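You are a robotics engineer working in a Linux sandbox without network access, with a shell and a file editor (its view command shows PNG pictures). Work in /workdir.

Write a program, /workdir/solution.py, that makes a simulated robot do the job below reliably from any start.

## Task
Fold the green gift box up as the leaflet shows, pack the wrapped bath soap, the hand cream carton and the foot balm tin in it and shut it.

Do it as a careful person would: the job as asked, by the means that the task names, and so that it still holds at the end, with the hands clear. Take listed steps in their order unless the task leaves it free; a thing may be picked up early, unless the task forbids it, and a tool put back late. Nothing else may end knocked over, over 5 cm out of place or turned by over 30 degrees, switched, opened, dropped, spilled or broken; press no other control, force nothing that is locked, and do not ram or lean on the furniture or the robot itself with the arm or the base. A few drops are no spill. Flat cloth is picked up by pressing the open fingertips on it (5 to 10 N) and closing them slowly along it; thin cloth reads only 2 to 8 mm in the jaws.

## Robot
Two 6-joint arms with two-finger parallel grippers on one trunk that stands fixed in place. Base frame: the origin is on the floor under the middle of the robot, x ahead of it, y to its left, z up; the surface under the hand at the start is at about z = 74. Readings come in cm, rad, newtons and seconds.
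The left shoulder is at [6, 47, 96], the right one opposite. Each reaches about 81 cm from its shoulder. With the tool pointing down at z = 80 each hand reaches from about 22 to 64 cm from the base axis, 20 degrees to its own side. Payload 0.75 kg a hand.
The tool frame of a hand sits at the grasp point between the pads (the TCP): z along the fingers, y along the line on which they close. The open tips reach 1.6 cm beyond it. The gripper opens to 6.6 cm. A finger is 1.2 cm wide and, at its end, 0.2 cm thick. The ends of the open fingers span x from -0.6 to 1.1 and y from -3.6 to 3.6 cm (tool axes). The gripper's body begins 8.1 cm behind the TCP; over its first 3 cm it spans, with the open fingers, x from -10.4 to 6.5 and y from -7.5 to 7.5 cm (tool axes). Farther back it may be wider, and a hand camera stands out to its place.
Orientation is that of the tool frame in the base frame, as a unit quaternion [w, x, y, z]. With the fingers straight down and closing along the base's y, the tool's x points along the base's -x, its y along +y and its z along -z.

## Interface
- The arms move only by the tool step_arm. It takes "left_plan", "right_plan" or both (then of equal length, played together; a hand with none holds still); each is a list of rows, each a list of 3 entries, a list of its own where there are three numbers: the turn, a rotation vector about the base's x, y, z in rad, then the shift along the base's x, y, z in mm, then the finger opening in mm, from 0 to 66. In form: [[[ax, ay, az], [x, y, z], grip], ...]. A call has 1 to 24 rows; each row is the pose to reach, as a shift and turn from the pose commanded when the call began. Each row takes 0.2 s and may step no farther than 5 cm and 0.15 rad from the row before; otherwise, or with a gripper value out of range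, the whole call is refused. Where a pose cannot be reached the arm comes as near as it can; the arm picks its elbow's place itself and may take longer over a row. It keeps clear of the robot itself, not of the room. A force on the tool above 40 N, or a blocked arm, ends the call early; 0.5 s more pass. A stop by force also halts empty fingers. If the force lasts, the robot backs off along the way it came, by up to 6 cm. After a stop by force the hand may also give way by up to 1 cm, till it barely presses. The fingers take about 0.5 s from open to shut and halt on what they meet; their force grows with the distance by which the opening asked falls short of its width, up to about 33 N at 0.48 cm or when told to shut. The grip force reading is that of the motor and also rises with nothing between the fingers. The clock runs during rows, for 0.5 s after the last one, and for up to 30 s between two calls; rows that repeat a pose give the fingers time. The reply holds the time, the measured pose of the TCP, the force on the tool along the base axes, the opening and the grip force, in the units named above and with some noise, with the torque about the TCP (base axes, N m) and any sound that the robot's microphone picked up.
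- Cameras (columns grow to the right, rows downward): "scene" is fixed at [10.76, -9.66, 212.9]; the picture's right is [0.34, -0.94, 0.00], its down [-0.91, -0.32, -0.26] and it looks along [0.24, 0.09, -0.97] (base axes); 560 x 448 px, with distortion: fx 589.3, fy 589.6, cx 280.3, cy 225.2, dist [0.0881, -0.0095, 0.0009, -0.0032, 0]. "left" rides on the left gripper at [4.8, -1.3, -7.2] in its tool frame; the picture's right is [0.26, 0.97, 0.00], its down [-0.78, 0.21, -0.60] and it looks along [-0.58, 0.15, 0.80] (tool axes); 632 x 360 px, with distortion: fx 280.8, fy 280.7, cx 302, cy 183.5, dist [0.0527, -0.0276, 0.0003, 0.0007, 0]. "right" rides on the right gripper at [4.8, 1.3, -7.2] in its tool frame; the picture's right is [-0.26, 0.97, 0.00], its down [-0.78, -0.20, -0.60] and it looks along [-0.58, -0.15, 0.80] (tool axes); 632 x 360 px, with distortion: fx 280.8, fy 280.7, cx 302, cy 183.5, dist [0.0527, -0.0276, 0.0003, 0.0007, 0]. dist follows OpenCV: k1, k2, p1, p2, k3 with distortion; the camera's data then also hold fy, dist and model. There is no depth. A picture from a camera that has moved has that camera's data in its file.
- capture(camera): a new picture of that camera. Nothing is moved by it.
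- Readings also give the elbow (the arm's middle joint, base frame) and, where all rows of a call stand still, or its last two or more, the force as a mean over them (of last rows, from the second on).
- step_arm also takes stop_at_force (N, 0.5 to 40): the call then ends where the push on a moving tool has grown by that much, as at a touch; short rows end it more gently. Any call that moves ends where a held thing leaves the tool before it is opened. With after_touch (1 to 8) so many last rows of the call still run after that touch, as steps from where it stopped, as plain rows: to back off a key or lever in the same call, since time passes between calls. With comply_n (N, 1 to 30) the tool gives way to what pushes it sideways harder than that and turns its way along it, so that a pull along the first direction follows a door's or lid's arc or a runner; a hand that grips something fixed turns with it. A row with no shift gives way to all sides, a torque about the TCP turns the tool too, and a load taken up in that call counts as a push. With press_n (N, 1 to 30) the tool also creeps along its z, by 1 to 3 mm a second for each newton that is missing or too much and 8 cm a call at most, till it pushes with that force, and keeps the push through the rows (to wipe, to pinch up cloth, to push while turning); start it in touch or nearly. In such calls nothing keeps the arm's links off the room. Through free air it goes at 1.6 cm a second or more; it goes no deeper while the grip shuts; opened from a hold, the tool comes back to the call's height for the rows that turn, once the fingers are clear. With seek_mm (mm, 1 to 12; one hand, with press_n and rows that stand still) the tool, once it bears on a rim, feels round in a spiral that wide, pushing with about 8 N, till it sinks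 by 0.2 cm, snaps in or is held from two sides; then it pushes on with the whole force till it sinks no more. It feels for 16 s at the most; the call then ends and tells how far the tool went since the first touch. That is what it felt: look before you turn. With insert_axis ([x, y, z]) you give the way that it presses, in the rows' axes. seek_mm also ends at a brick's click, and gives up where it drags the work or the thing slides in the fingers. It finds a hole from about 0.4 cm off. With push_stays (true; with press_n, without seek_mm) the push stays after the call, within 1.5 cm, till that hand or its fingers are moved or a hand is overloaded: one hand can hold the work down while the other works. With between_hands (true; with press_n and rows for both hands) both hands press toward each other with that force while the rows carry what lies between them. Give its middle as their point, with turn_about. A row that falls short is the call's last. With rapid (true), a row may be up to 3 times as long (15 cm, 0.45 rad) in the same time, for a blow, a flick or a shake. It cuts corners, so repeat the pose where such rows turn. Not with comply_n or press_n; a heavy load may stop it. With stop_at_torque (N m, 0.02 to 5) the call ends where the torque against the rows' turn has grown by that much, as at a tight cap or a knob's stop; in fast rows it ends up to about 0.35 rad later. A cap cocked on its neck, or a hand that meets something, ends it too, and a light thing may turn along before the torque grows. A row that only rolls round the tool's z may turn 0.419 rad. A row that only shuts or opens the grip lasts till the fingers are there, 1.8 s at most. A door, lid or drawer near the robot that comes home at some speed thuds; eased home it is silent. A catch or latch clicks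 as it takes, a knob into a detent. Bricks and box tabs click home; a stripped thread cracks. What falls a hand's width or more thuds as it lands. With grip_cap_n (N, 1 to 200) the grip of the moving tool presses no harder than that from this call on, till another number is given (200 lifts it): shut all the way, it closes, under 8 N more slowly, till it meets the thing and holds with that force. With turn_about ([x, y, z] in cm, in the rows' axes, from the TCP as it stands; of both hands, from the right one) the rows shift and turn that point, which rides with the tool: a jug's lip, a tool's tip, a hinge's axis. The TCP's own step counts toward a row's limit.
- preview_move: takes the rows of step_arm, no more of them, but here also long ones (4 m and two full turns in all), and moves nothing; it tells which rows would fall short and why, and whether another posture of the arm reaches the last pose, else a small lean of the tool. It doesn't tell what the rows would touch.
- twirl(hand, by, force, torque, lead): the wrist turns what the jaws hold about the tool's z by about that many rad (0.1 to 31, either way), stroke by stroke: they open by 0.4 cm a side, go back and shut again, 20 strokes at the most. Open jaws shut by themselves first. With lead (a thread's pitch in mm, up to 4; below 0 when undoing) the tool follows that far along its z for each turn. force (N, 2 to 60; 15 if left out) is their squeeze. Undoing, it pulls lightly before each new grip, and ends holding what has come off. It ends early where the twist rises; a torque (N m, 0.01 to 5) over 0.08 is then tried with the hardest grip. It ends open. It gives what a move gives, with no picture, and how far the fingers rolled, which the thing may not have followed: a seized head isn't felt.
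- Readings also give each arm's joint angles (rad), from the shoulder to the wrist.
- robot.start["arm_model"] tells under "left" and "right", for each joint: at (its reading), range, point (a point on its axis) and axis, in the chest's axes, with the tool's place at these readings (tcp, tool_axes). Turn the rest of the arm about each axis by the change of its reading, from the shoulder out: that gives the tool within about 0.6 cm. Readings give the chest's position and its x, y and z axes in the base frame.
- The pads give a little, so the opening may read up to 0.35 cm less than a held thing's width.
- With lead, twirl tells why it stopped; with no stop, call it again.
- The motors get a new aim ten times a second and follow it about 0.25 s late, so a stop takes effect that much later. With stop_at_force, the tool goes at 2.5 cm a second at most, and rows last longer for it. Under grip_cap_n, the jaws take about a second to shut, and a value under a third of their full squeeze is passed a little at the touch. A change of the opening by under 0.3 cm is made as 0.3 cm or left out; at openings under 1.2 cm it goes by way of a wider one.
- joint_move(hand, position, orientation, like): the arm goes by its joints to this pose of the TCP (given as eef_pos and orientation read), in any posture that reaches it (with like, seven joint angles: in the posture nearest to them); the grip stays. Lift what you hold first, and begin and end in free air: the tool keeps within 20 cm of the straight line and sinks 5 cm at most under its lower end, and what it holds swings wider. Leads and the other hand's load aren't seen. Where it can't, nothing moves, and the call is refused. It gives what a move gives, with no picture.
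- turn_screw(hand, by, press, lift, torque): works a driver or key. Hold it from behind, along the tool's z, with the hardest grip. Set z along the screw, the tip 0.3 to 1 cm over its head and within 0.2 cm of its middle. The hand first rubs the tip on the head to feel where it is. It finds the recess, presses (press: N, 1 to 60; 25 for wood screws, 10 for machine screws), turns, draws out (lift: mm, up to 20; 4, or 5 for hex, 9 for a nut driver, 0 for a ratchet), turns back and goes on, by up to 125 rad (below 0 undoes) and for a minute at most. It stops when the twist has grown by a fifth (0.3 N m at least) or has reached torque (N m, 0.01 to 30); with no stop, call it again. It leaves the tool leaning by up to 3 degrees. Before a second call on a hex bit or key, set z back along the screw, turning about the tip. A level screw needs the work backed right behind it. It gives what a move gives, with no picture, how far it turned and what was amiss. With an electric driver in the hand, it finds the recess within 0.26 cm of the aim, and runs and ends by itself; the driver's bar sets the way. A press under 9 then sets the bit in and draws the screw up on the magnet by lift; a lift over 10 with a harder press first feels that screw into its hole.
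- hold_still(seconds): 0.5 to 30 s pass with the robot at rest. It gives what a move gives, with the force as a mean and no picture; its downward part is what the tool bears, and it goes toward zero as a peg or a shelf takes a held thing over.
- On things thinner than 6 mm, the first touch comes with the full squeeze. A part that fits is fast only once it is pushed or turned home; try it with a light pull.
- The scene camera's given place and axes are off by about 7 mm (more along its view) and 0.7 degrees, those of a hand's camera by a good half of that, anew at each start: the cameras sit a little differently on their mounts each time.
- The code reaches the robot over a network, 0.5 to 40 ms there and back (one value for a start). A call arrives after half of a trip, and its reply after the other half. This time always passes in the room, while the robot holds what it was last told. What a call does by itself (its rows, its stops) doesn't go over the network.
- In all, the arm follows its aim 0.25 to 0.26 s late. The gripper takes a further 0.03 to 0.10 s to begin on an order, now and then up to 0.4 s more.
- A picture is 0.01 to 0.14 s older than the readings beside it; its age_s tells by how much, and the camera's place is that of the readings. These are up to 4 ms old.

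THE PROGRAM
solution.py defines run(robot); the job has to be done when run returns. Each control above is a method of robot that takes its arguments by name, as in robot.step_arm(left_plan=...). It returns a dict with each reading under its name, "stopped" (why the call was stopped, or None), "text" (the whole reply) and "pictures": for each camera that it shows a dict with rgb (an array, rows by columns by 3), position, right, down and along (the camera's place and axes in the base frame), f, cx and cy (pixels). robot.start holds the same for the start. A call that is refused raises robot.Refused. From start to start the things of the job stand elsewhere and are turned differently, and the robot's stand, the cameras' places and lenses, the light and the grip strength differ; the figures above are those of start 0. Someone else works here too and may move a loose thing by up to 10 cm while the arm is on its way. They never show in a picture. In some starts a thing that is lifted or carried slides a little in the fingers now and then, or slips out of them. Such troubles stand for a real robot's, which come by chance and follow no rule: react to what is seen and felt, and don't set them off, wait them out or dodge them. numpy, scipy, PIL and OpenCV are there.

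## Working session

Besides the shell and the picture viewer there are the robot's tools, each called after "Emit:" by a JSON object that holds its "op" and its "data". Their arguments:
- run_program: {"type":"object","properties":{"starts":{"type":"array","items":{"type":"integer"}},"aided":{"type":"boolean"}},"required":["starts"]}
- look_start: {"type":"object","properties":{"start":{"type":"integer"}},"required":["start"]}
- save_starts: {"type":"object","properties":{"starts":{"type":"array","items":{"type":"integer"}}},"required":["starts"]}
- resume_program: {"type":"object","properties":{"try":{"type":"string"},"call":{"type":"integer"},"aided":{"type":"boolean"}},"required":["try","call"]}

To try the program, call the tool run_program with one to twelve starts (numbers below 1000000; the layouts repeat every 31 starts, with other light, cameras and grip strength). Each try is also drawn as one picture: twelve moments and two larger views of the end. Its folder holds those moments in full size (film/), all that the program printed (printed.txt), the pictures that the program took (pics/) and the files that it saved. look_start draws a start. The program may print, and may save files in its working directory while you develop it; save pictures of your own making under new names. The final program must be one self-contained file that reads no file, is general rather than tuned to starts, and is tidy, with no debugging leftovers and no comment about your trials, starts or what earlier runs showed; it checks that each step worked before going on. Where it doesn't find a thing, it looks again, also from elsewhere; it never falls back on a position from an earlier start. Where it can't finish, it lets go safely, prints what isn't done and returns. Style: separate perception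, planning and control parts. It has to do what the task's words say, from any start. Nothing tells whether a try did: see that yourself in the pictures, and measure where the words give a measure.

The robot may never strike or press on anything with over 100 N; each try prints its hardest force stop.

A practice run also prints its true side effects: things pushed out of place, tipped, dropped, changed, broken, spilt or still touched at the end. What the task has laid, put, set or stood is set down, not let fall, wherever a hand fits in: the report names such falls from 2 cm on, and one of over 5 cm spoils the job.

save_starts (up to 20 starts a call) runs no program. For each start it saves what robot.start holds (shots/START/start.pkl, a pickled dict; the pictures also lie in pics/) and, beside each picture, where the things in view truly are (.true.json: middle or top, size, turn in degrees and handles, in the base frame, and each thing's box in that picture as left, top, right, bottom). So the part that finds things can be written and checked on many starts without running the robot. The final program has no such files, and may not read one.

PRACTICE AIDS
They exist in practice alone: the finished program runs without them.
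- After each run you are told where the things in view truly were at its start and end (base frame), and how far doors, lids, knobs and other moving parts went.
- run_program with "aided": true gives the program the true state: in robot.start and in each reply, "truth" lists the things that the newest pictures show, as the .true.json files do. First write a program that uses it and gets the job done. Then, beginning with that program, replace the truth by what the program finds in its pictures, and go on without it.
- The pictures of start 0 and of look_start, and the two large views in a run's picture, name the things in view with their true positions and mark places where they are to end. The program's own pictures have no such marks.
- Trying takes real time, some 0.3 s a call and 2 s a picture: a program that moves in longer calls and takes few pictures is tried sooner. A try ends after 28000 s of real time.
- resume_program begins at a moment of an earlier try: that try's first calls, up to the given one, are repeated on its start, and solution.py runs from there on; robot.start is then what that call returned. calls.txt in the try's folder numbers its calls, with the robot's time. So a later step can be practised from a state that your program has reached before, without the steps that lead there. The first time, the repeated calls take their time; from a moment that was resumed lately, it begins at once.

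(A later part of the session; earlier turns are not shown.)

Emit:
{"op": "resume_program", "data": {"try": "010_start22", "call": 28, "aided": true}}

```text
start 22: the program ran to its end; ended at 80 s after 29 calls; force stops 0; side effects: gb box is still touched; picture: runs/011_start22/film.png
truly, at the start (base frame, cm): green gift box middle [35.9, 11.6, 74.1], turned -7.0 degrees; wrapped bath soap middle [56.9, -2.6, 75.1], turned 55.0 degrees; green gift box inside top [35.9, 11.8, 74.3], turned -7.0 degrees; hand cream carton middle [31.1, -14.1, 75.1], turned -154.0 degrees; foot balm tin middle [44.8, -19.7, 75.1], turned -39.0 degrees; green gift box left side middle [23.7, 13.1, 74.1], turned to 0.0 degrees (shut 90.0, open 0.0); green gift box back wall middle [37.2, 22.9, 74.1], turned to -0.0 degrees (shut 90.0, open 0.0); green gift box front wall middle [34.6, 0.4, 74.1], turned to -0.0 degrees (shut 90.0, open 0.0); green gift box left back ear middle [25.0, 24.2, 74.1], turned to 0.0 degrees (shut 90.0, open 0.0); green gift box left front ear middle [22.4, 1.9, 74.1], turned to -0.0 degrees (shut 90.0, open 0.0); green gift box right side middle [48.1, 10.2, 74.1], turned to 0.0 degrees (shut 90.0, open 0.0); green gift box wall top middle [34.2, -2.6, 74.1], turned to -0.0 degrees (shut 90.0, open 0.0); green gift box inner wall middle [33.9, -5.5, 74.1], turned to -0.0 degrees (shut 90.0, open 0.0); green gift box right back ear middle [49.5, 21.3, 74.1], turned to 0.0 degrees (shut 90.0, open 0.0); green gift box right front ear middle [46.8, -1.0, 74.1], turned to -0.0 degrees (shut 90.0, open 0.0); green gift box lid middle [38.5, 33.6, 74.1], turned to 0.0 degrees (shut 90.0, open 0.0)
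truly, at the end (base frame, cm): green gift box middle [35.9, 11.8, 74.1], turned -7.0 degrees; wrapped bath soap middle [56.9, -2.6, 75.1], turned 55.0 degrees; green gift box inside top [35.9, 12.0, 74.3], turned -7.0 degrees; hand cream carton middle [31.1, -14.1, 75.1], turned -154.0 degrees; foot balm tin middle [44.8, -19.7, 75.1], turned -39.0 degrees; green gift box right side middle [48.1, 10.3, 74.1], turned to 0.0 degrees (shut 90.0, open 0.0); green gift box left side middle [23.7, 13.3, 74.2], turned to 0.0 degrees (shut 90.0, open 0.0); green gift box back wall middle [37.2, 23.1, 74.1], turned to 0.0 degrees (shut 90.0, open 0.0); green gift box right back ear middle [49.5, 21.5, 74.2], turned to 0.1 degrees (shut 90.0, open 0.0); green gift box left back ear middle [25.0, 24.4, 74.2], turned to 0.0 degrees (shut 90.0, open 0.0); green gift box front wall middle [34.6, 0.6, 74.1], turned to -0.0 degrees (shut 90.0, open 0.0); green gift box left front ear middle [22.4, 2.1, 74.2], turned to -0.0 degrees (shut 90.0, open 0.0); green gift box right front ear middle [46.8, -0.8, 74.2], turned to -0.0 degrees (shut 90.0, open 0.0); green gift box wall top middle [34.2, -2.4, 74.2], turned to -0.0 degrees (shut 90.0, open 0.0); green gift box inner wall middle [33.9, -5.3, 74.2], turned to -0.0 degrees (shut 90.0, open 0.0); green gift box right lid wing middle [49.7, 32.8, 74.2], turned to 0.0 degrees (shut 90.0, open 0.0)
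truly, parts that move: green gift box left side turns from 90 (shut) to 0 (open) degrees: 0 at the start, 0 to 0 on the way, 0 at the end; green gift box back wall turns from 90 (shut) to 0 (open) degrees: -0 at the start, -0 to -0 on the way, 0 at the end; green gift box front wall turns from 90 (shut) to 0 (open) degrees: -0 at the start, -0 to -0 on the way, -0 at the end; green gift box left back ear turns from 90 (shut) to 0 (open) degrees: 0 at the start, 0 to 0 on the way, 0 at the end; green gift box left front ear turns from 90 (shut) to 0 (open) degrees: -0 at the start, -0 to -0 on the way, -0 at the end; green gift box right side turns from 90 (shut) to 0 (open) degrees: 0 at the start, 0 to 0 on the way, 0 at the end; green gift box wall top turns from 90 (shut) to 0 (open) degrees: -0 at the start, -0 to -0 on the way, -0 at the end; green gift box inner wall turns from 90 (shut) to 0 (open) degrees: -0 at the start, -0 to -0 on the way, -0 at the end
#29  r d[-0.1  -0.02  0.02] r[-0.2  0.   0.1] F[-2. -4.  2.] g0.0/24.1  
#30 pin r d[-0.08  0.52  1.11] r[ 1.  -0.2  0.1] F[-3. -3.  8.] g0.0/24.3  
#31  l d[-0.07 -0.11  0.18] r[-0.  -0.2 -0. ] F[-8.  5.  1.] g6.6/0.1  
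#32  l d[-0.13 -0.09  0.11] r[-0.  -0.3  0.2] F[-0.  1.  1.] g6.6/0.0  
#36 down l d[-0.03 -0.14  0.03] r[-0.2 -0.1 -0.1] F[-5.  3.  1.] g6.6/0.1  
  #37 down:  | box [36.0, 11.8, 74.1] -7.0 0
#38 in l d[ 0.54 -0.08  0.28] r[-0.4 -0.8 -0.1] F[ 8. -5. -1.] g6.6/0.1  
  #39 in:  | box [35.9, 11.8, 74.1] -7.0 0
#40 6 l d[ 0.27 -0.2   0.18] r[-0.4 -0.3 -0.1] F[-0. -0. -3.] g6.6/0.0  
  #41 6:  | box [35.9, 11.8, 74.1] -7.0 0
#42 12 l d[ 0.44 -0.36  0.38] r[-1.  -1.1 -0.2] F[ 7. -5. -2.] g6.6/0.1  
  #43 12:  | box [35.9, 11.8, 74.1] -7.0 0
#44 25 l d[ 0.37 -0.28  0.22] r[-0.9 -0.8  0. ] F[ 4. -3. -3.] g6.6/0.1  
  #45 25:  | box [35.9, 11.8, 74.1] -7.0 0
#46 45 l d[ 0.2  -0.21  0.15] r[-0.6 -0.6 -0.1] F[ 6. -4. -2.] g6.6/0.0  
  #47 45:  | box [35.9, 11.8, 74.1] -7.0 0
#48 70 l d[ 0.29 -0.17  0.17] r[-0.7 -0.6 -0.2] F[ 7. -4. -2.] g6.6/0.1  
  #49 70:  | box [35.9, 11.8, 74.1] -7.0 0
#50 90 l d[ 0.27 -0.19  0.22] r[-0.7 -0.6 -0.4] F[ 6. -4. -2.] g6.6/0.0  
  #51 90:  | box [35.9, 11.8, 74.1] -7.0 0
  #52 :  | box [35.9, 11.8, 74.1] -7.0 0
  #53 :  | box [35.9, 11.8, 74.1] -7.0 0
#54  l d[ 0.19 -0.17  0.35] r[-0.5 -0.7  0.3] F[-5.  4.  1.] g6.6/0.1  
  #55 free:  | box [35.9, 11.8, 74.1] -7.0 0
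#56  l d[ 0.23 -0.15  0.34] r[-0.3 -0.7  0.1] F[-5.  3.  1.] g6.6/0.1  
  #57 later:  | box [35.9, 11.8, 74.1] -7.0 0
```

```bash
cd /workdir; ls; ls runs dev; cat dev/lib.py; cat dev/ctl.py
```

```text
dev
pics
runs
shots
solution.py
start0
tmp
dev:
__pycache__
ctl.py
lib.py
view.py
vis.py

runs:
002_start1
004_start0
005_start8
006_start14
007_start0
007_start11
008_start11
009_start22
010_start22
011_start22
import numpy as np, cv2, pickle, os, json
from scipy.spatial.transform import Rotation as Rot
np.set_printoptions(precision=2,suppress=True,linewidth=200)
H=('left','right')
def Rq(q): return Rot.from_quat([q[1],q[2],q[3],q[0]]).as_matrix()
def qR(R):
    q=Rot.from_matrix(R).as_quat(); return [float(q[3]),float(q[0]),float(q[1]),float(q[2])]
def rot(ax,deg): return Rot.from_euler(ax,deg,degrees=True).as_matrix()
def rv(R): return Rot.from_matrix(R).as_rotvec()
def Rv(w): return Rot.from_rotvec(w).as_matrix()
def unit(v): v=np.array(v,float); return v/np.linalg.norm(v)
DOWN=np.diag([-1.,1,-1])
def frame(z,y):
    z=unit(z); y=np.array(y,float); y=unit(y-z*(y@z)); return np.c_[np.cross(y,z),y,z]
SH={'left':np.array([6,47,96.]),'right':np.array([6,-47,96.])}
L1=np.hypot(30,6); L2=30.; L3=20.; OFF=np.arctan2(6,30)
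LO=np.array([-3.054,-1.815,0.035,-3.054,-1.8326,-3.054]); HI=np.array([3.054,1.2217,3.1067,3.054,2.199,3.054])
def Rx(a): c,s=np.cos(a),np.sin(a); return np.array([[1,0,0],[0,c,-s],[0,s,c]])
def Ry(a): c,s=np.cos(a),np.sin(a); return np.array([[c,0,s],[0,1,0],[-s,0,c]])
def Rz(a): c,s=np.cos(a),np.sin(a); return np.array([[c,-s,0],[s,c,0],[0,0,1]])
def fk(h,q,full=False):
    m=-1 if h=='left' else 1
    R=Rz(m*q[0]); e=SH[h]+R@Ry(q[1]+OFF)@[0,0,L1]
    Rf=R@Ry(q[1]+q[2]); w=e+Rf@[0,0,L2]
    Rt=Rf@Rz(m*q[3])@Ry(q[4])@Rz(m*q[5])
    p=w+Rt[:,2]*L3
    return (p,Rt,e,w) if full else (p,Rt)
def ik(h,p,R,flip=False):
    m=-1 if h=='left' else 1
    w=np.array(p)-R[:,2]*L3-SH[h]; d=np.linalg.norm(w)
    if d>L1+L2-1e-6: return None
    a=np.arctan2(w[1],w[0]); t=np.arctan2(np.hypot(w[0],w[1]),w[2])
    u=t-np.arccos((L1*L1+d*d-L2*L2)/(2*L1*d)); f=t+np.arccos((L2*L2+d*d-L1*L1)/(2*L2*d))
    M=(Rz(a)@Ry(f)).T@R
    b=np.arccos(np.clip(M[2,2],-1,1)); s=-1 if flip else 1
    return np.array([m*a,u-OFF,f-u+OFF,m*np.arctan2(s*M[1,2],s*M[0,2]),s*b,m*np.arctan2(s*M[2,1],-s*M[2,0])])
def margin(h,p,R):
    q=ik(h,p,R)
    if q is None: return -1
    return min((q-LO).min(),(HI-q).min(),q[2]-OFF-0.15)
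def q6(r,h): return np.delete(np.array(r[h+'_joint angles']),2)
def proj(c,P):
    P=np.atleast_2d(P)-c['position']; X=np.c_[P@c['right'],P@c['down'],P@c['along']]
    x=X[:,0]/X[:,2]; y=X[:,1]/X[:,2]; k1,k2,p1,p2,k3=c['dist']; r2=x*x+y*y; k=1+k1*r2+k2*r2*r2+k3*r2**3
    return np.c_[c['cx']+c['f']*(x*k+2*p1*x*y+p2*(r2+2*x*x)),c['cy']+c['fy']*(y*k+p1*(r2+2*y*y)+2*p2*x*y)]
class A:
    def __init__(s,robot,resume=None):
        s.r=robot; s.last=robot.start; s.n=0; s.log=[]
        s.p={h:np.array(s.last[h+'_eef_pos'],float) for h in H}
        s.R={h:Rq(s.last[h+'_orientation']) for h in H}
        s.g={'left':66,'right':66}; s.truth={}; s.states={}
        if resume:
            st=pickle.load(open(f'/workdir/runs/{resume[0]}/states.pkl','rb'))
            s.p,s.R,s.g,s.truth,s.last=st[resume[1]]; s.n=resume[1]; s.states={k:v for k,v in st.items() if k<=s.n}
        else: s.note(robot.start,0)
    def note(s,r,inc=1):
        s.n+=inc
        for t in r.get('truth',[]): s.truth[t['name'].replace('green gift box ','')]=t
        s.states[s.n]=pickle.loads(pickle.dumps((s.p,s.R,s.g,s.truth,{k:v for k,v in s.last.items() if k!='pictures'})))
    def save(s):
        pickle.dump(s.states,open('states.pkl','wb')); pickle.dump(s.log,open('log.pkl','wb'))
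    def pos(s,h): return np.array(s.last[h+'_eef_pos'])
    def ori(s,h): return Rq(s.last[h+'_orientation'])
    def path(s,plans,v=3.0,w=0.14,hold=0,quiet=False,**kw):
        """plans: hand -> list of (p,R,g); equal length"""
        rows={h:[] for h in plans}; cur={h:(s.p[h],s.R[h],s.g[h]) for h in plans}
        for k in range(len(next(iter(plans.values())))):
            nx={}
            for h in plans:
                p,R,g=plans[h][k]; nx[h]=(cur[h][0] if p is None else np.array(p,float),cur[h][1] if R is None else R,cur[h][2] if g is None else g)
            n=int(max(max(np.linalg.norm(nx[h][0]-cur[h][0])/v,np.linalg.norm(rv(nx[h][1]@cur[h][1].T))/w) for h in plans)-1e-9)+1
            for h in plans:
                a,b=cur[h],nx[h]; ww=rv(b[1]@a[1].T)
                for i in range(1,n+1): rows[h].append((a[0]+(b[0]-a[0])*i/n,Rv(ww*i/n)@a[1],b[2]))
            cur=nx
        for h in plans:
            rows[h]+=[rows[h][-1]]*hold
            mm=min(margin(h,r[0],r[1]) for r in rows[h])
            if mm<0: print('!! IK margin',h,mm)
        N=len(next(iter(rows.values())))
        for i in range(0,N,24):
            arg={h+'_plan':[[[float(x) for x in rv(R@s.R[h].T)],[float(x) for x in (p-s.p[h])*10],float(g)] for p,R,g in rows[h][i:i+24]] for h in plans}
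            s.last=s.r.step_arm(**arg,**kw)
            for h in plans: s.p[h],s.R[h],s.g[h]=rows[h][i:i+24][-1]
            extra=[l for l in s.last['text'].split('\n') if not l.startswith(('t:','left_','right_','chest','left joints','right joints'))]
            if s.last['stopped']:
                for h in plans: s.p[h]=s.pos(h); s.R[h]=s.ori(h)
            s.note(s.last)
            if not quiet or extra:
                for h in plans: print(f"#{s.n} {h[0]} cmd{s.p[h]} d{s.pos(h)-s.p[h]} r{np.degrees(rv(s.ori(h)@s.R[h].T)).round(1)} F{s.last[h+'_wrist_force']} g{s.last[h+'_finger_gap']}",s.last['stopped'] or '',extra or '')
            if s.last['stopped']: break
        return s.last
    def go(s,h,p=None,R=None,g=None,**kw): return s.path({h:[(p,R,g)]},**kw)
    def cap(s,cam,tag=''):
        r=s.r.capture(camera=cam); s.note(r); pic=r['pictures'][cam]
        s.log.append(dict(tag=tag,n=s.n,cam=cam,pic=pic,last={k:v for k,v in s.last.items() if k not in('pictures','truth')},cmd=(dict(s.p),dict(s.R)),truth=dict(s.truth)))
        return pic
    def angles(s):
        return {k:t['now'] for k,t in s.truth.items() if 'now' in t and abs(t['now'])>0.5}
def boxpose(T):
    """true pose of a flat blank from a truth dict"""
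    b=T['green gift box']; c=np.array(b['centre'],float); a=np.radians(b['yaw'])
    ref={'left side':(-9.65,0),'right side':(9.65,0),'front wall':(0,-8.65),'back wall':(0,8.65)}
    return c,a
def rectify(pic,c,a,ext=(-18,18,-24,38),s=20,z=74.25):
    xs=np.arange(ext[0],ext[1],1/s); ys=np.arange(ext[2],ext[3],1/s)
    X,Y=np.meshgrid(xs[::-1],ys[::-1],indexing='ij')
    P=np.c_[X.ravel(),Y.ravel(),0*X.ravel()]@Rz(a).T+[c[0],c[1],z]
    uv=proj(pic,P).astype(np.float32).reshape(*X.shape,2)
    d=(P-pic['position']); bad=((d@pic['along'])/np.linalg.norm(d,axis=1)<0.55).reshape(X.shape); uv[bad]=-10
    return cv2.remap(pic['rgb'],uv[...,0],uv[...,1],cv2.INTER_CUBIC)
def _jm(s,h,p,R):
    q=ik(h,p,R); s.last=s.r.joint_move(hand=h,position=[float(x) for x in p],orientation=qR(R),like=[float(x) for x in np.insert(q,2,0)])
    s.p[h]=np.array(p,float); s.R[h]=R; s.note(s.last)
    print(f"#{s.n} jm {h[0]} d{s.pos(h)-s.p[h]} r{np.degrees(rv(s.ori(h)@s.R[h].T)).round(1)}")
A.jm=_jm
from lib import *
from vis import *
SAG=np.radians([0,-1.5,-0.42,0,-0.1,0]); BAND=np.radians([0.2,0.72,0.35,0.05,0.1,0.15])
TIPZ=1.6; TIPX=0.33
def tip(side,g):
    """fingertip (pad side, middle) in tool axes; side +1/-1/0"""
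    return np.array([TIPX,side*g/20,TIPZ])
class Ctl:
    KEYS=('cmd','goal','g','off','bias','dir','mount','truth','last','n','mem')
    def __init__(s,robot,resume=None):
        s.r=robot; s.log=[]; s.states={}; s.trace=[]
        if resume:
            import glob
            d=sorted(glob.glob(f'/workdir/runs/{resume[0]}*'))[0]
            st=pickle.load(open(d+'/states.pkl','rb'))
            for k,v in pickle.loads(st[resume[1]]).items(): setattr(s,k,v)
            s.states={k:v for k,v in st.items() if k<=s.n}
            s.last=robot.start
            for t in robot.start.get('truth',[]): s.truth[t['name'].replace('green gift box ','')]=t
            return
        s.last=robot.start; s.n=0; s.truth={}; s.mem={}
        s.off={h:np.zeros(6) for h in H}; s.bias={h:np.zeros(6) for h in H}; s.dir={h:np.zeros(6) for h in H}
        s.mount=dict(MOUNT); s.g={h:66 for h in H}
        s.goal={h:s.pose(h) for h in H}; s.cmd={h:fk(h,s.qread(h)+SAG) for h in H}
        s.note(robot.start,0)
    def note(s,r,inc=1):
        s.n+=inc
        for t in r.get('truth',[]): s.truth[t['name'].replace('green gift box ','')]=dict(t,n=s.n)
        s.snap()
    def snap(s):
        d={k:getattr(s,k) for k in s.KEYS}; d['last']={k:v for k,v in s.last.items() if k not in('pictures','truth')}; s.states[s.n]=pickle.dumps(d)
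    def save(s):
        s.snap(); pickle.dump(s.states,open('states.pkl','wb')); pickle.dump(s.log,open('log.pkl','wb')); pickle.dump(s.trace,open('trace.pkl','wb'))
    def qread(s,h):
        q=ik(h,np.array(s.last[h+'_eef_pos']),Rq(s.last[h+'_orientation'])); q0=q6(s.last,h)
        return q if q is not None and np.abs(q-q0).max()<0.03 else q0
    def pose(s,h): return fk(h,s.qread(h)+s.off[h])
    def at(s,h,pt): p,R=s.pose(h); return p+R@pt
    def force(s,h): return np.array(s.last.get(h+'_mean force',s.last[h+'_wrist_force']))
    def jm(s,h,p,R):
        q=ik(h,p,R)-s.off[h]+SAG; pc,Rc=fk(h,q)
        s.last=s.r.joint_move(hand=h,position=[float(x) for x in pc],orientation=qR(Rc),like=[float(x) for x in np.insert(q,2,0)])
        s.cmd[h]=(pc,Rc); s.goal[h]=(np.array(p,float),R); s.bias[h][:]=0; s.dir[h][:]=0; s.note(s.last)
    def path(s,plans,v=3.0,w=0.12,hold=1,quiet=False,fric=1.0,tag='',joint=False,**kw):
        rows={h:[] for h in plans}; cur={h:(*s.goal[h],s.g[h]) for h in plans}
        for k in range(len(next(iter(plans.values())))):
            nx={}
            for h in plans:
                p,R,g=plans[h][k]; nx[h]=(cur[h][0] if p is None else np.array(p,float),cur[h][1] if R is None else R,cur[h][2] if g is None else g)
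            n=int(max(max(np.linalg.norm(nx[h][0]-cur[h][0])/v,np.linalg.norm(rv(nx[h][1]@cur[h][1].T))/w) for h in plans)-1e-9)+1
            if joint:
                Q={h:(ik(h,*cur[h][:2]),ik(h,*nx[h][:2])) for h in plans}
                for h in plans:
                    F=[fk(h,Q[h][0]+(Q[h][1]-Q[h][0])*t) for t in np.linspace(0,1,21)]
                    n=max(n,int(max(max(np.linalg.norm(a[0]-b[0])/v,np.linalg.norm(rv(a[1]@b[1].T))/w) for a,b in zip(F,F[1:]))*20)+1)
            for h in plans:
                a,b=cur[h],nx[h]; ww=rv(b[1]@a[1].T)
                for i in range(1,n+1): rows[h].append((*fk(h,Q[h][0]+(Q[h][1]-Q[h][0])*i/n),b[2]) if joint else (a[0]+(b[0]-a[0])*i/n,Rv(ww*i/n)@a[1],b[2]))
            cur=nx
        cm={h:[] for h in plans}
        for h in plans:
            rows[h]+=[rows[h][-1]]*hold; q0=ik(h,*s.goal[h])
            for p,R,g in rows[h]:
                q=ik(h,p,R)
                if q is None or margin(h,p,R)<-0.01: s.save(); raise RuntimeError(f'unreachable {h} {p} {q}')
                s.dir[h]=np.clip(s.dir[h]+(q-q0)/0.002,-1,1); q0=q
                cm[h].append(fk(h,q-s.off[h]+SAG+s.bias[h]+fric*BAND*s.dir[h]))
        N=len(next(iter(rows.values())))
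        for i in range(0,N,24):
            arg={h+'_plan':[[[float(x) for x in rv(R@s.cmd[h][1].T)],[float(x) for x in (p-s.cmd[h][0])*10],float(r[2])] for (p,R),r in zip(cm[h][i:i+24],rows[h][i:i+24])] for h in plans}
            s.last=s.r.step_arm(**arg,**kw)
            for h in plans: s.cmd[h]=cm[h][i:i+24][-1]; r=rows[h][i:i+24][-1]; s.goal[h]=r[:2]; s.g[h]=r[2]
            extra=[l for l in s.last['text'].split('\n') if not l.startswith(('t:','left_','right_','chest','left joints','right joints'))]
            if s.last['stopped']:
                for h in plans: s.cmd[h]=fk(h,s.qread(h)+SAG); s.goal[h]=s.pose(h); s.bias[h][:]=0
            s.note(s.last)
            for h in plans: s.trace.append((s.n,h,ik(h,*s.cmd[h]),s.qread(h),s.dir[h].copy(),s.force(h)))
            if (not quiet and i+24>=N) or extra:
                for h in plans:
                    p,R=s.pose(h); print(f"#{s.n} {tag} {h[0]} d{p-s.goal[h][0]} r{np.degrees(rv(R@s.goal[h][1].T)).round(1)} F{s.force(h).round(0)} g{s.last[h+'_finger_gap']}/{s.last[h+'_grasp_force']}",s.last['stopped'] or '',extra or '')
            if s.last['stopped']: break
        return s.last
    def go(s,h,p=None,R=None,g=None,pt=None,**kw):
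        if pt is not None: p=np.array(p)-(s.goal[h][1] if R is None else R)@pt
        return s.path({h:[(p,R,g)]},**kw)
    def settle(s,h,tol=0.12,tries=3):
        for i in range(tries):
            if np.linalg.norm(s.pose(h)[0]-s.goal[h][0])<tol: return
            e=ik(h,*s.goal[h])-s.off[h]-s.qread(h); s.bias[h]+=e
            d=np.where(np.abs(e)>0.0015,np.sign(e),s.dir[h]); s.dir[h]=d
            s.go(h,quiet=True)
    def cap(s,cam,tag=''):
        r=s.r.capture(camera=cam); s.note(r); pic=r['pictures'][cam]
        e=dict(tag=tag,n=s.n,cam=cam,pic=pic,q={h:s.qread(h) for h in H},off=dict(s.off),mount=dict(s.mount),last={k:v for k,v in s.last.items() if k not in('pictures','truth')},truth=dict(s.truth))
        s.log.append(e); return e
    def angles(s):
        return ' '.join(f"{''.join(w[0] for w in k.split())}={t['now']:.0f}{'' if t['n']==s.n else '?'}" for k,t in sorted(s.truth.items()) if 'now' in t and abs(t['now'])>0.5)
    def see(s,cam='scene',tag=''):
        s.cap(cam,tag); b=s.truth['green gift box']; print(f'  #{s.n} {tag}:',s.angles(),'| box',b['centre'],b['yaw'],b['tilt'])
    def calibrate(s,h,c,ang,n=6):
        """dev calibration against the true blank"""
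        sg=-1 if h=='left' else 1; E=[]; best=[]
        base=np.degrees(np.arctan2(*(c-SH[h])[1::-1]))
        for yaw,tx,ty,z in [(0,0,10,97),(50,-25,0,92),(-50,25,0,92),(-80*sg,-20*sg,-10,90),(20*sg,20*sg,-20,95),(-30*sg,0,-30,90)][:n]:
            R=rot('z',base)@rot('y',ty)@rot('x',tx)@rot('z',yaw)@DOWN; d=R@unit([-0.33,0,0.94]); t=np.r_[c[:2],74]+d*(z+7-74)/d[2]; p=t-R@[4.8,0,-7.2]
            for k in range(40):
                if margin(h,p,R)>0.12: break
                p=p+unit((SH[h]-p)*[1,1,0])
            (s.jm if not E else lambda *a:s.go(*a,quiet=True,hold=2,joint=True))(h,p,R); E.append(s.cap(h,'cal'))
        m=calib_mount(h,[e['pic'] for e in E]); s.mount[h]=m[:2]; off=np.zeros(6)
        for it in range(2):
            D=[]
            for e in E:
                p,R=fk(h,e['q'][h]+off); r=fit_tool(e['pic'],p,R,m,c,ang,sig=(0.6,0.06) if it==0 else (0.4,0.02))
                if r and r['n']>30: D.append((e['q'][h],p+r['x'][:3],Rv(r['x'][3:])@R,r['sd']))
            def res(z):
                o=[z/np.radians([1.5,0.7,0.7,3,1,3])*0.3]
                for q,p,R,sd in D: a,b=fk(h,q+z); o.append(np.r_[a-p,rv(b@R.T)]/sd)
                return np.concatenate(o)
            r=least_squares(res,off,loss='soft_l1',f_scale=0.5); off=r.x
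        s.off[h]=off; s.goal[h]=s.pose(h); print('cal',h,len(D),np.degrees(off),round(r.cost,1),m[0]-MOUNT[h][0]); s.snap()

class Box:
    def __init__(s,c,a): s.c=np.r_[c[:2],74.]; s.a=a; s.R=Rz(a)
    def P(s,x,y,z=0): return s.c+s.R@[x,y,z]
    def D(s,x,y,z=0): return s.R@[x,y,z]
def aim(h,p,z,y,pt=np.zeros(3),pref=None):
    """tool frame with fingers along z, closing along +-y: the better reachable sign"""
    best=None
    for sg in ((1,-1) if pref is None else (pref,)):
        R=frame(z,sg*np.array(y)); q=ik(h,p-R@pt,R); sc=-9 if q is None else -abs(q[5])
        if best is None or sc>best[0]: best=(sc,R,sg)
    return best[1],best[2]
def lean(d,deg):
    """fingers point down and by deg toward d"""
    return unit(d)*np.sin(np.radians(deg))-np.array([0,0,np.cos(np.radians(deg))])
```

```bash
cd /workdir; cat dev/vis.py; cat dev/view.py; cat solution.py
```

```text
from lib import *
from scipy.optimize import least_squares
from scipy.ndimage import map_coordinates, gaussian_filter
MOUNT={'left':(np.array([4.83,-1.28,-7.2]),np.array([[0.2563,-0.7757,-0.5768],[0.9666,0.2057,0.1528],[0.0002,-0.5967,0.8025]]))}
MOUNT['right']=(MOUNT['left'][0]*[1,-1,1],MOUNT['left'][1]*np.outer([1,-1,1],[-1,1,1]))
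def mkcam(pic,p,C):
    d={k:pic[k] for k in('f','fy','cx','cy','dist','rgb')}; d.update(position=p,right=C[:,0],down=C[:,1],along=C[:,2]); return d
def finger_pts(gap):
    A0=np.array([-0.14,-0.05,1.61]);A1=np.array([-1.38,0.29,-1.9]);B0=np.array([0.81,0.23,1.61]);B1=np.array([1.44,1.45,-1.4]);T=np.array([0.81,-0.04,1.61])
    cen=(A0+A1+B0+B1)/4; P=[];D=[];O=[]; o=np.array([0,gap/2,0])
    for sg in(1,-1):
        S=np.array([1,sg,1])
        for a,b,ts in [(A0,A1,np.linspace(0.06,0.95,10)),(B0,B1,np.linspace(0.06,0.8,10)),(A0,T,np.linspace(0.25,0.75,4))]:
            for t in ts: P.append((a+(b-a)*t+o)*S); D.append((b-a)*S); O.append((cen+o)*S)
    return np.array(P),np.array(D),np.array(O)
def calib_mount(h,pics,gap=6.6):
    t0,C0=MOUNT[h]; x=np.zeros(6); P,D,O=finger_pts(gap); SIG=np.r_[[0.35]*3,[0.004]*3]
    G=[gaussian_filter(p['rgb'].astype(float).max(2),0.8) for p in pics]
    cam=lambda x:mkcam(pics[0],t0+x[:3],Rv(x[3:])@C0)
    for rng in [28,20,10,5,3,3]:
        c=cam(x); u=proj(c,P); t=proj(c,P+0.01*D)-u; n=np.c_[t[:,1],-t[:,0]]; n/=np.linalg.norm(n,axis=1)[:,None]; n*=np.sign(((u-proj(c,O))*n).sum(1))[:,None]
        k=np.arange(-rng,rng+0.01,0.5); Q=u[:,None]+k[None,:,None]*n[:,None]; M=[]
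        for g in G:
            v=map_coordinates(g,[Q[...,1],Q[...,0]],order=1,mode='nearest'); gr=v[:,2:]-v[:,:-2]; j=(gr/(v[:,1:-1]+20)).argmax(1)
            ww=np.clip(gr,0,None)**2*(np.abs(np.arange(gr.shape[1])[None]-j[:,None]-0.5)<4)
            M.append((u+((ww*k[1:-1]).sum(1)/(ww.sum(1)+1e-9))[:,None]*n,gr[np.arange(len(j)),j]>5))
        r=least_squares(lambda x:np.concatenate([((proj(cam(x),P)-q)*n).sum(1)*w/0.5 for q,w in M]+[x/SIG]),x,loss='soft_l1',f_scale=2,x_scale=SIG); x=r.x
    return t0+x[:3],Rv(x[3:])@C0,np.median(np.abs(r.fun))*0.5
half=[(0,-19.65),(3.4,-19.65),None,(3.9,-19.9),(6.8,-19.9),None,(7.3,-19.65),(8.75,-19.65),(9.15,-14.6),None,(10,-14.2),(13.75,-14.2),(14.75,-12.4),(14.75,-8.6),None,(14.95,-8.3),(14.95,8.3),None,(14.75,8.6),(14.75,12.4),(13.75,14.2),(11.5,14.2),None,(12,16.6),(13,18.3),(13.55,19.5),(13.55,28.1),(9.4,29.6),None,(8.6,30.6),(7.35,34.87),(0,34.87)]
def _outline():
    P=[];N=[]
    for a,b in zip(half,half[1:]):
        if not(a and b): continue
        a=np.array(a);b=np.array(b);L=np.linalg.norm(b-a); d=(b-a)/L
        for t in np.arange(0.35,L-0.3,0.5):
            for s in(1,-1): P.append(np.r_[(a+d*t)*[s,1],0.13]); N.append([d[1]*s,-d[0],0])
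    return np.array(P),np.array(N)
OP,ON=_outline()
def green(rgb):
    f=cv2.GaussianBlur(rgb.astype(np.float32),(0,0),0.7); return (f[...,1]-f[...,0])/(f[...,1]+f[...,0]+10)
def fit_tool(pic,p,R,mount,c,a,sig=(0.6,0.06),sel=None):
    """true tool pose from the flat outline"""
    G=green(pic['rgb']); P,N=(OP,ON) if sel is None else (OP[sel(OP)],ON[sel(OP)])
    P0=P@Rz(a).T+[c[0],c[1],74]; Nw=N@Rz(a).T; h,w=G.shape; S=np.r_[[sig[0]]*3,[sig[1]]*3]
    def cam(x): Rt=Rv(x[3:])@R; return mkcam(pic,p+x[:3]+Rt@mount[0],Rt@mount[1])
    x=np.zeros(6)
    for rng in [30,20,10,5,3,3]:
        cc=cam(x); Pw=P0+np.outer(np.sign(((P0-cc['position'])*Nw).sum(1)),[0,0,0.13])
        u=proj(cc,Pw); t=proj(cc,Pw+0.01*np.cross([0,0,1],Nw))-u; n=np.c_[t[:,1],-t[:,0]]; n/=np.linalg.norm(n,axis=1)[:,None]; n*=np.sign(((proj(cc,Pw+0.01*Nw)-u)*n).sum(1))[:,None]
        d=Pw-cc['position']; ok=(u[:,0]>3)&(u[:,0]<w-4)&(u[:,1]>3)&(u[:,1]<h-4)&(d@cc['along']/np.linalg.norm(d,axis=1)>0.55)
        k=np.arange(-rng-3,rng+3.01,0.5); Q=u[:,None]+k[None,:,None]*n[:,None]
        g=map_coordinates(G,[Q[...,1],Q[...,0]],order=1,mode='nearest')
        sc=np.minimum(g[:,:-12],-g[:,12:]); gr=g[:,5:-7]-g[:,7:-5]; j=(gr*(sc>0.07)).argmax(1); I=np.arange(len(u)); ok&=sc[I,j]>0.07
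        ww=np.clip(gr,0,None)**2*(np.abs(np.arange(gr.shape[1])[None]-j[:,None])<4)
        q=u+((ww*k[6:-6]).sum(1)/(ww.sum(1)+1e-9))[:,None]*n
        if ok.sum()<10: return None
        fs=max(rng/5,0.7)
        def res(x):
            e=((proj(cam(x),Pw[ok])-q[ok])*n[ok]).sum(1)/fs; return np.r_[np.sign(e)*np.sqrt(np.log1p(e*e))*0.5,x/S]
        r=least_squares(res,x,x_scale=S); x=r.x
    sd=np.sqrt(np.diag(np.linalg.inv(r.jac.T@r.jac)))
    return dict(x=x,sd=sd,n=ok.sum(),e=np.median(np.abs(((proj(cam(x),Pw[ok])-q[ok])*n[ok]).sum(1))),cam=cam(x),pts=Pw[ok])
def truth_box(T):
    """least-squares pose of the flat blank from all part places"""
    ref={'green gift box':(0,0),'left side':(-12.31,0),'right side':(12.31,0),'front wall':(0,-11.31),'back wall':(0,11.31),'lid':(0,22.13),'inner wall':(0,-17.25),'wall top':(0,-14.3),'left front ear':(-12.3,-11.26),'right front ear':(12.3,-11.26),'left back ear':(-12.3,11.26),'right back ear':(12.3,11.26)}
    K=[k for k in ref if k in T]; A=np.array([ref[k] for k in K]); B=np.array([T[k]['centre'][:2] for k in K])
    z=((B-B.mean(0))@[1,1j]*np.conj((A-A.mean(0))@[1,1j])).sum(); a=np.angle(z)
    return np.r_[B.mean(0)-Rz(a)[:2,:2]@A.mean(0),74.],a
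import sys,pickle,cv2,numpy as np,glob
def load(run):
    d=sorted(glob.glob(f'/workdir/runs/{int(run):03d}_*'))[0]; return pickle.load(open(d+'/log.pkl','rb'))
def montage(ims,cols,scale=1,out='/workdir/tmp/v.png'):
    h=max(i.shape[0] for i in ims); w=max(i.shape[1] for i in ims)
    ims=[cv2.copyMakeBorder(i,0,h-i.shape[0],0,w-i.shape[1],cv2.BORDER_CONSTANT) for i in ims]
    while len(ims)%cols: ims.append(np.zeros_like(ims[0]))
    m=np.vstack([np.hstack(ims[i:i+cols]) for i in range(0,len(ims),cols)])
    if scale!=1: m=cv2.resize(m,None,fx=scale,fy=scale,interpolation=cv2.INTER_AREA if scale<1 else cv2.INTER_CUBIC)
    cv2.imwrite(out,m)
def bright(im,g=0.7): return (255*(im/255.)**g).astype(np.uint8)
if __name__=='__main__':
    L=load(sys.argv[1]); sel=eval(sys.argv[2]) if len(sys.argv)>2 else None
    cols=int(sys.argv[3]) if len(sys.argv)>3 else 3; sc=float(sys.argv[4]) if len(sys.argv)>4 else 1
    ims=[]
    for i,e in enumerate(L):
        if sel is not None and i not in sel: continue
        im=e['pic']['rgb'][:,:,::-1]
        if e['cam']!='scene': im=im[::-1,::-1]
        im=bright(im.copy()); cv2.putText(im,f"{i} #{e['n']} {e['cam']} {e['tag']}",(4,18),0,0.6,(0,255,255),2); ims.append(im)
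    montage(ims,cols,sc)
import sys; sys.path.insert(0,'/workdir/dev')
from ctl import *
def run(robot):
  a=Ctl(robot,('010',28))
  try:
    c,ang=truth_box(a.truth); B=Box(c,ang)
    R,_=aim('right',B.P(-4,3),lean(B.D(0.3,1),45),B.D(1,-0.3))
    a.go('right',B.P(-4,2.6,3),R,0,pt=tip(0,0),joint=True); a.settle('right')
    a.go('right',B.P(-4,2.2,-0.5),pt=tip(0,0),v=1,tag='pin')
    R,sg=aim('left',B.P(12,2),lean(B.D(-1,0),14),B.D(1,0)); t=tip(sg,66)
    a.go('left',B.P(15.8,4,4),R,66,pt=t,joint=True); a.go('left',B.P(15.8,4,1),pt=t); a.settle('left')
    a.go('left',B.P(15.8,4,-0.1),pt=t,v=0.5,tag='down'); a.see('left','down')
    a.go('left',B.P(13.5,4,-0.1),pt=t,v=0.5,tag='in'); a.see('left','in')
    for th in [6,12,25,45,70,90]:
        r=5.3; t_=np.radians(th); a.go('left',B.P(9.65+r*np.cos(t_)-1.4*max(0,1-th/50),4,(r-0.8*min(1,th/45))*np.sin(t_)),pt=t,v=0.5,tag=str(th)); a.see('left',str(th))
    a.see('right'); a.see()
    a.go('left',B.P(14,4,5),pt=t,v=1); a.see('left','free')
    a.go('left',hold=15); a.see('left','later')
  finally: a.save()
```

View /workdir/start0/pics/000_scene.png

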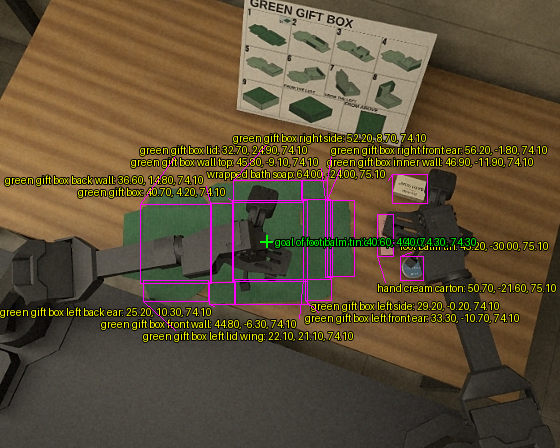

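```bash
cd /workdir; python3 dev/view.py 11 "[0,1,2,3,4,8]" 2 1; cat runs/011_start22/printed.txt; ls runs/011_start22 runs/011_start22/film
```

```text
#29  r d[-0.1  -0.02  0.02] r[-0.2  0.   0.1] F[-2. -4.  2.] g0.0/24.1  
#30 pin r d[-0.08  0.52  1.11] r[ 1.  -0.2  0.1] F[-3. -3.  8.] g0.0/24.3  
#31  l d[-0.07 -0.11  0.18] r[-0.  -0.2 -0. ] F[-8.  5.  1.] g6.6/0.1  
#32  l d[-0.13 -0.09  0.11] r[-0.  -0.3  0.2] F[-0.  1.  1.] g6.6/0.0  
#36 down l d[-0.03 -0.14  0.03] r[-0.2 -0.1 -0.1] F[-5.  3.  1.] g6.6/0.1  
  #37 down:  | box [36.0, 11.8, 74.1] -7.0 0
#38 in l d[ 0.54 -0.08  0.28] r[-0.4 -0.8 -0.1] F[ 8. -5. -1.] g6.6/0.1  
  #39 in:  | box [35.9, 11.8, 74.1] -7.0 0
#40 6 l d[ 0.27 -0.2   0.18] r[-0.4 -0.3 -0.1] F[-0. -0. -3.] g6.6/0.0  
  #41 6:  | box [35.9, 11.8, 74.1] -7.0 0
#42 12 l d[ 0.44 -0.36  0.38] r[-1.  -1.1 -0.2] F[ 7. -5. -2.] g6.6/0.1  
  #43 12:  | box [35.9, 11.8, 74.1] -7.0 0
#44 25 l d[ 0.37 -0.28  0.22] r[-0.9 -0.8  0. ] F[ 4. -3. -3.] g6.6/0.1  
  #45 25:  | box [35.9, 11.8, 74.1] -7.0 0
#46 45 l d[ 0.2  -0.21  0.15] r[-0.6 -0.6 -0.1] F[ 6. -4. -2.] g6.6/0.0  
  #47 45:  | box [35.9, 11.8, 74.1] -7.0 0
#48 70 l d[ 0.29 -0.17  0.17] r[-0.7 -0.6 -0.2] F[ 7. -4. -2.] g6.6/0.1  
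  #49 70:  | box [35.9, 11.8, 74.1] -7.0 0
#50 90 l d[ 0.27 -0.19  0.22] r[-0.7 -0.6 -0.4] F[ 6. -4. -2.] g6.6/0.0  
  #51 90:  | box [35.9, 11.8, 74.1] -7.0 0
  #52 :  | box [35.9, 11.8, 74.1] -7.0 0
  #53 :  | box [35.9, 11.8, 74.1] -7.0 0
#54  l d[ 0.19 -0.17  0.35] r[-0.5 -0.7  0.3] F[-5.  4.  1.] g6.6/0.1  
  #55 free:  | box [35.9, 11.8, 74.1] -7.0 0
#56  l d[ 0.23 -0.15  0.34] r[-0.3 -0.7  0.1] F[-5.  3.  1.] g6.6/0.1  
  #57 later:  | box [35.9, 11.8, 74.1] -7.0 0
runs/011_start22:
calls.txt
film
film.png
log.pkl
pics
printed.txt
solution.py
states.pkl
trace.pkl

runs/011_start22/film:
00_0s.png
01_6s.png
02_23s.png
03_29s.png
04_36s.png
05_50s.png
06_50s.png
07_61s.png
08_67s.png
09_73s.png
10_80s.png
11_80s.png
```

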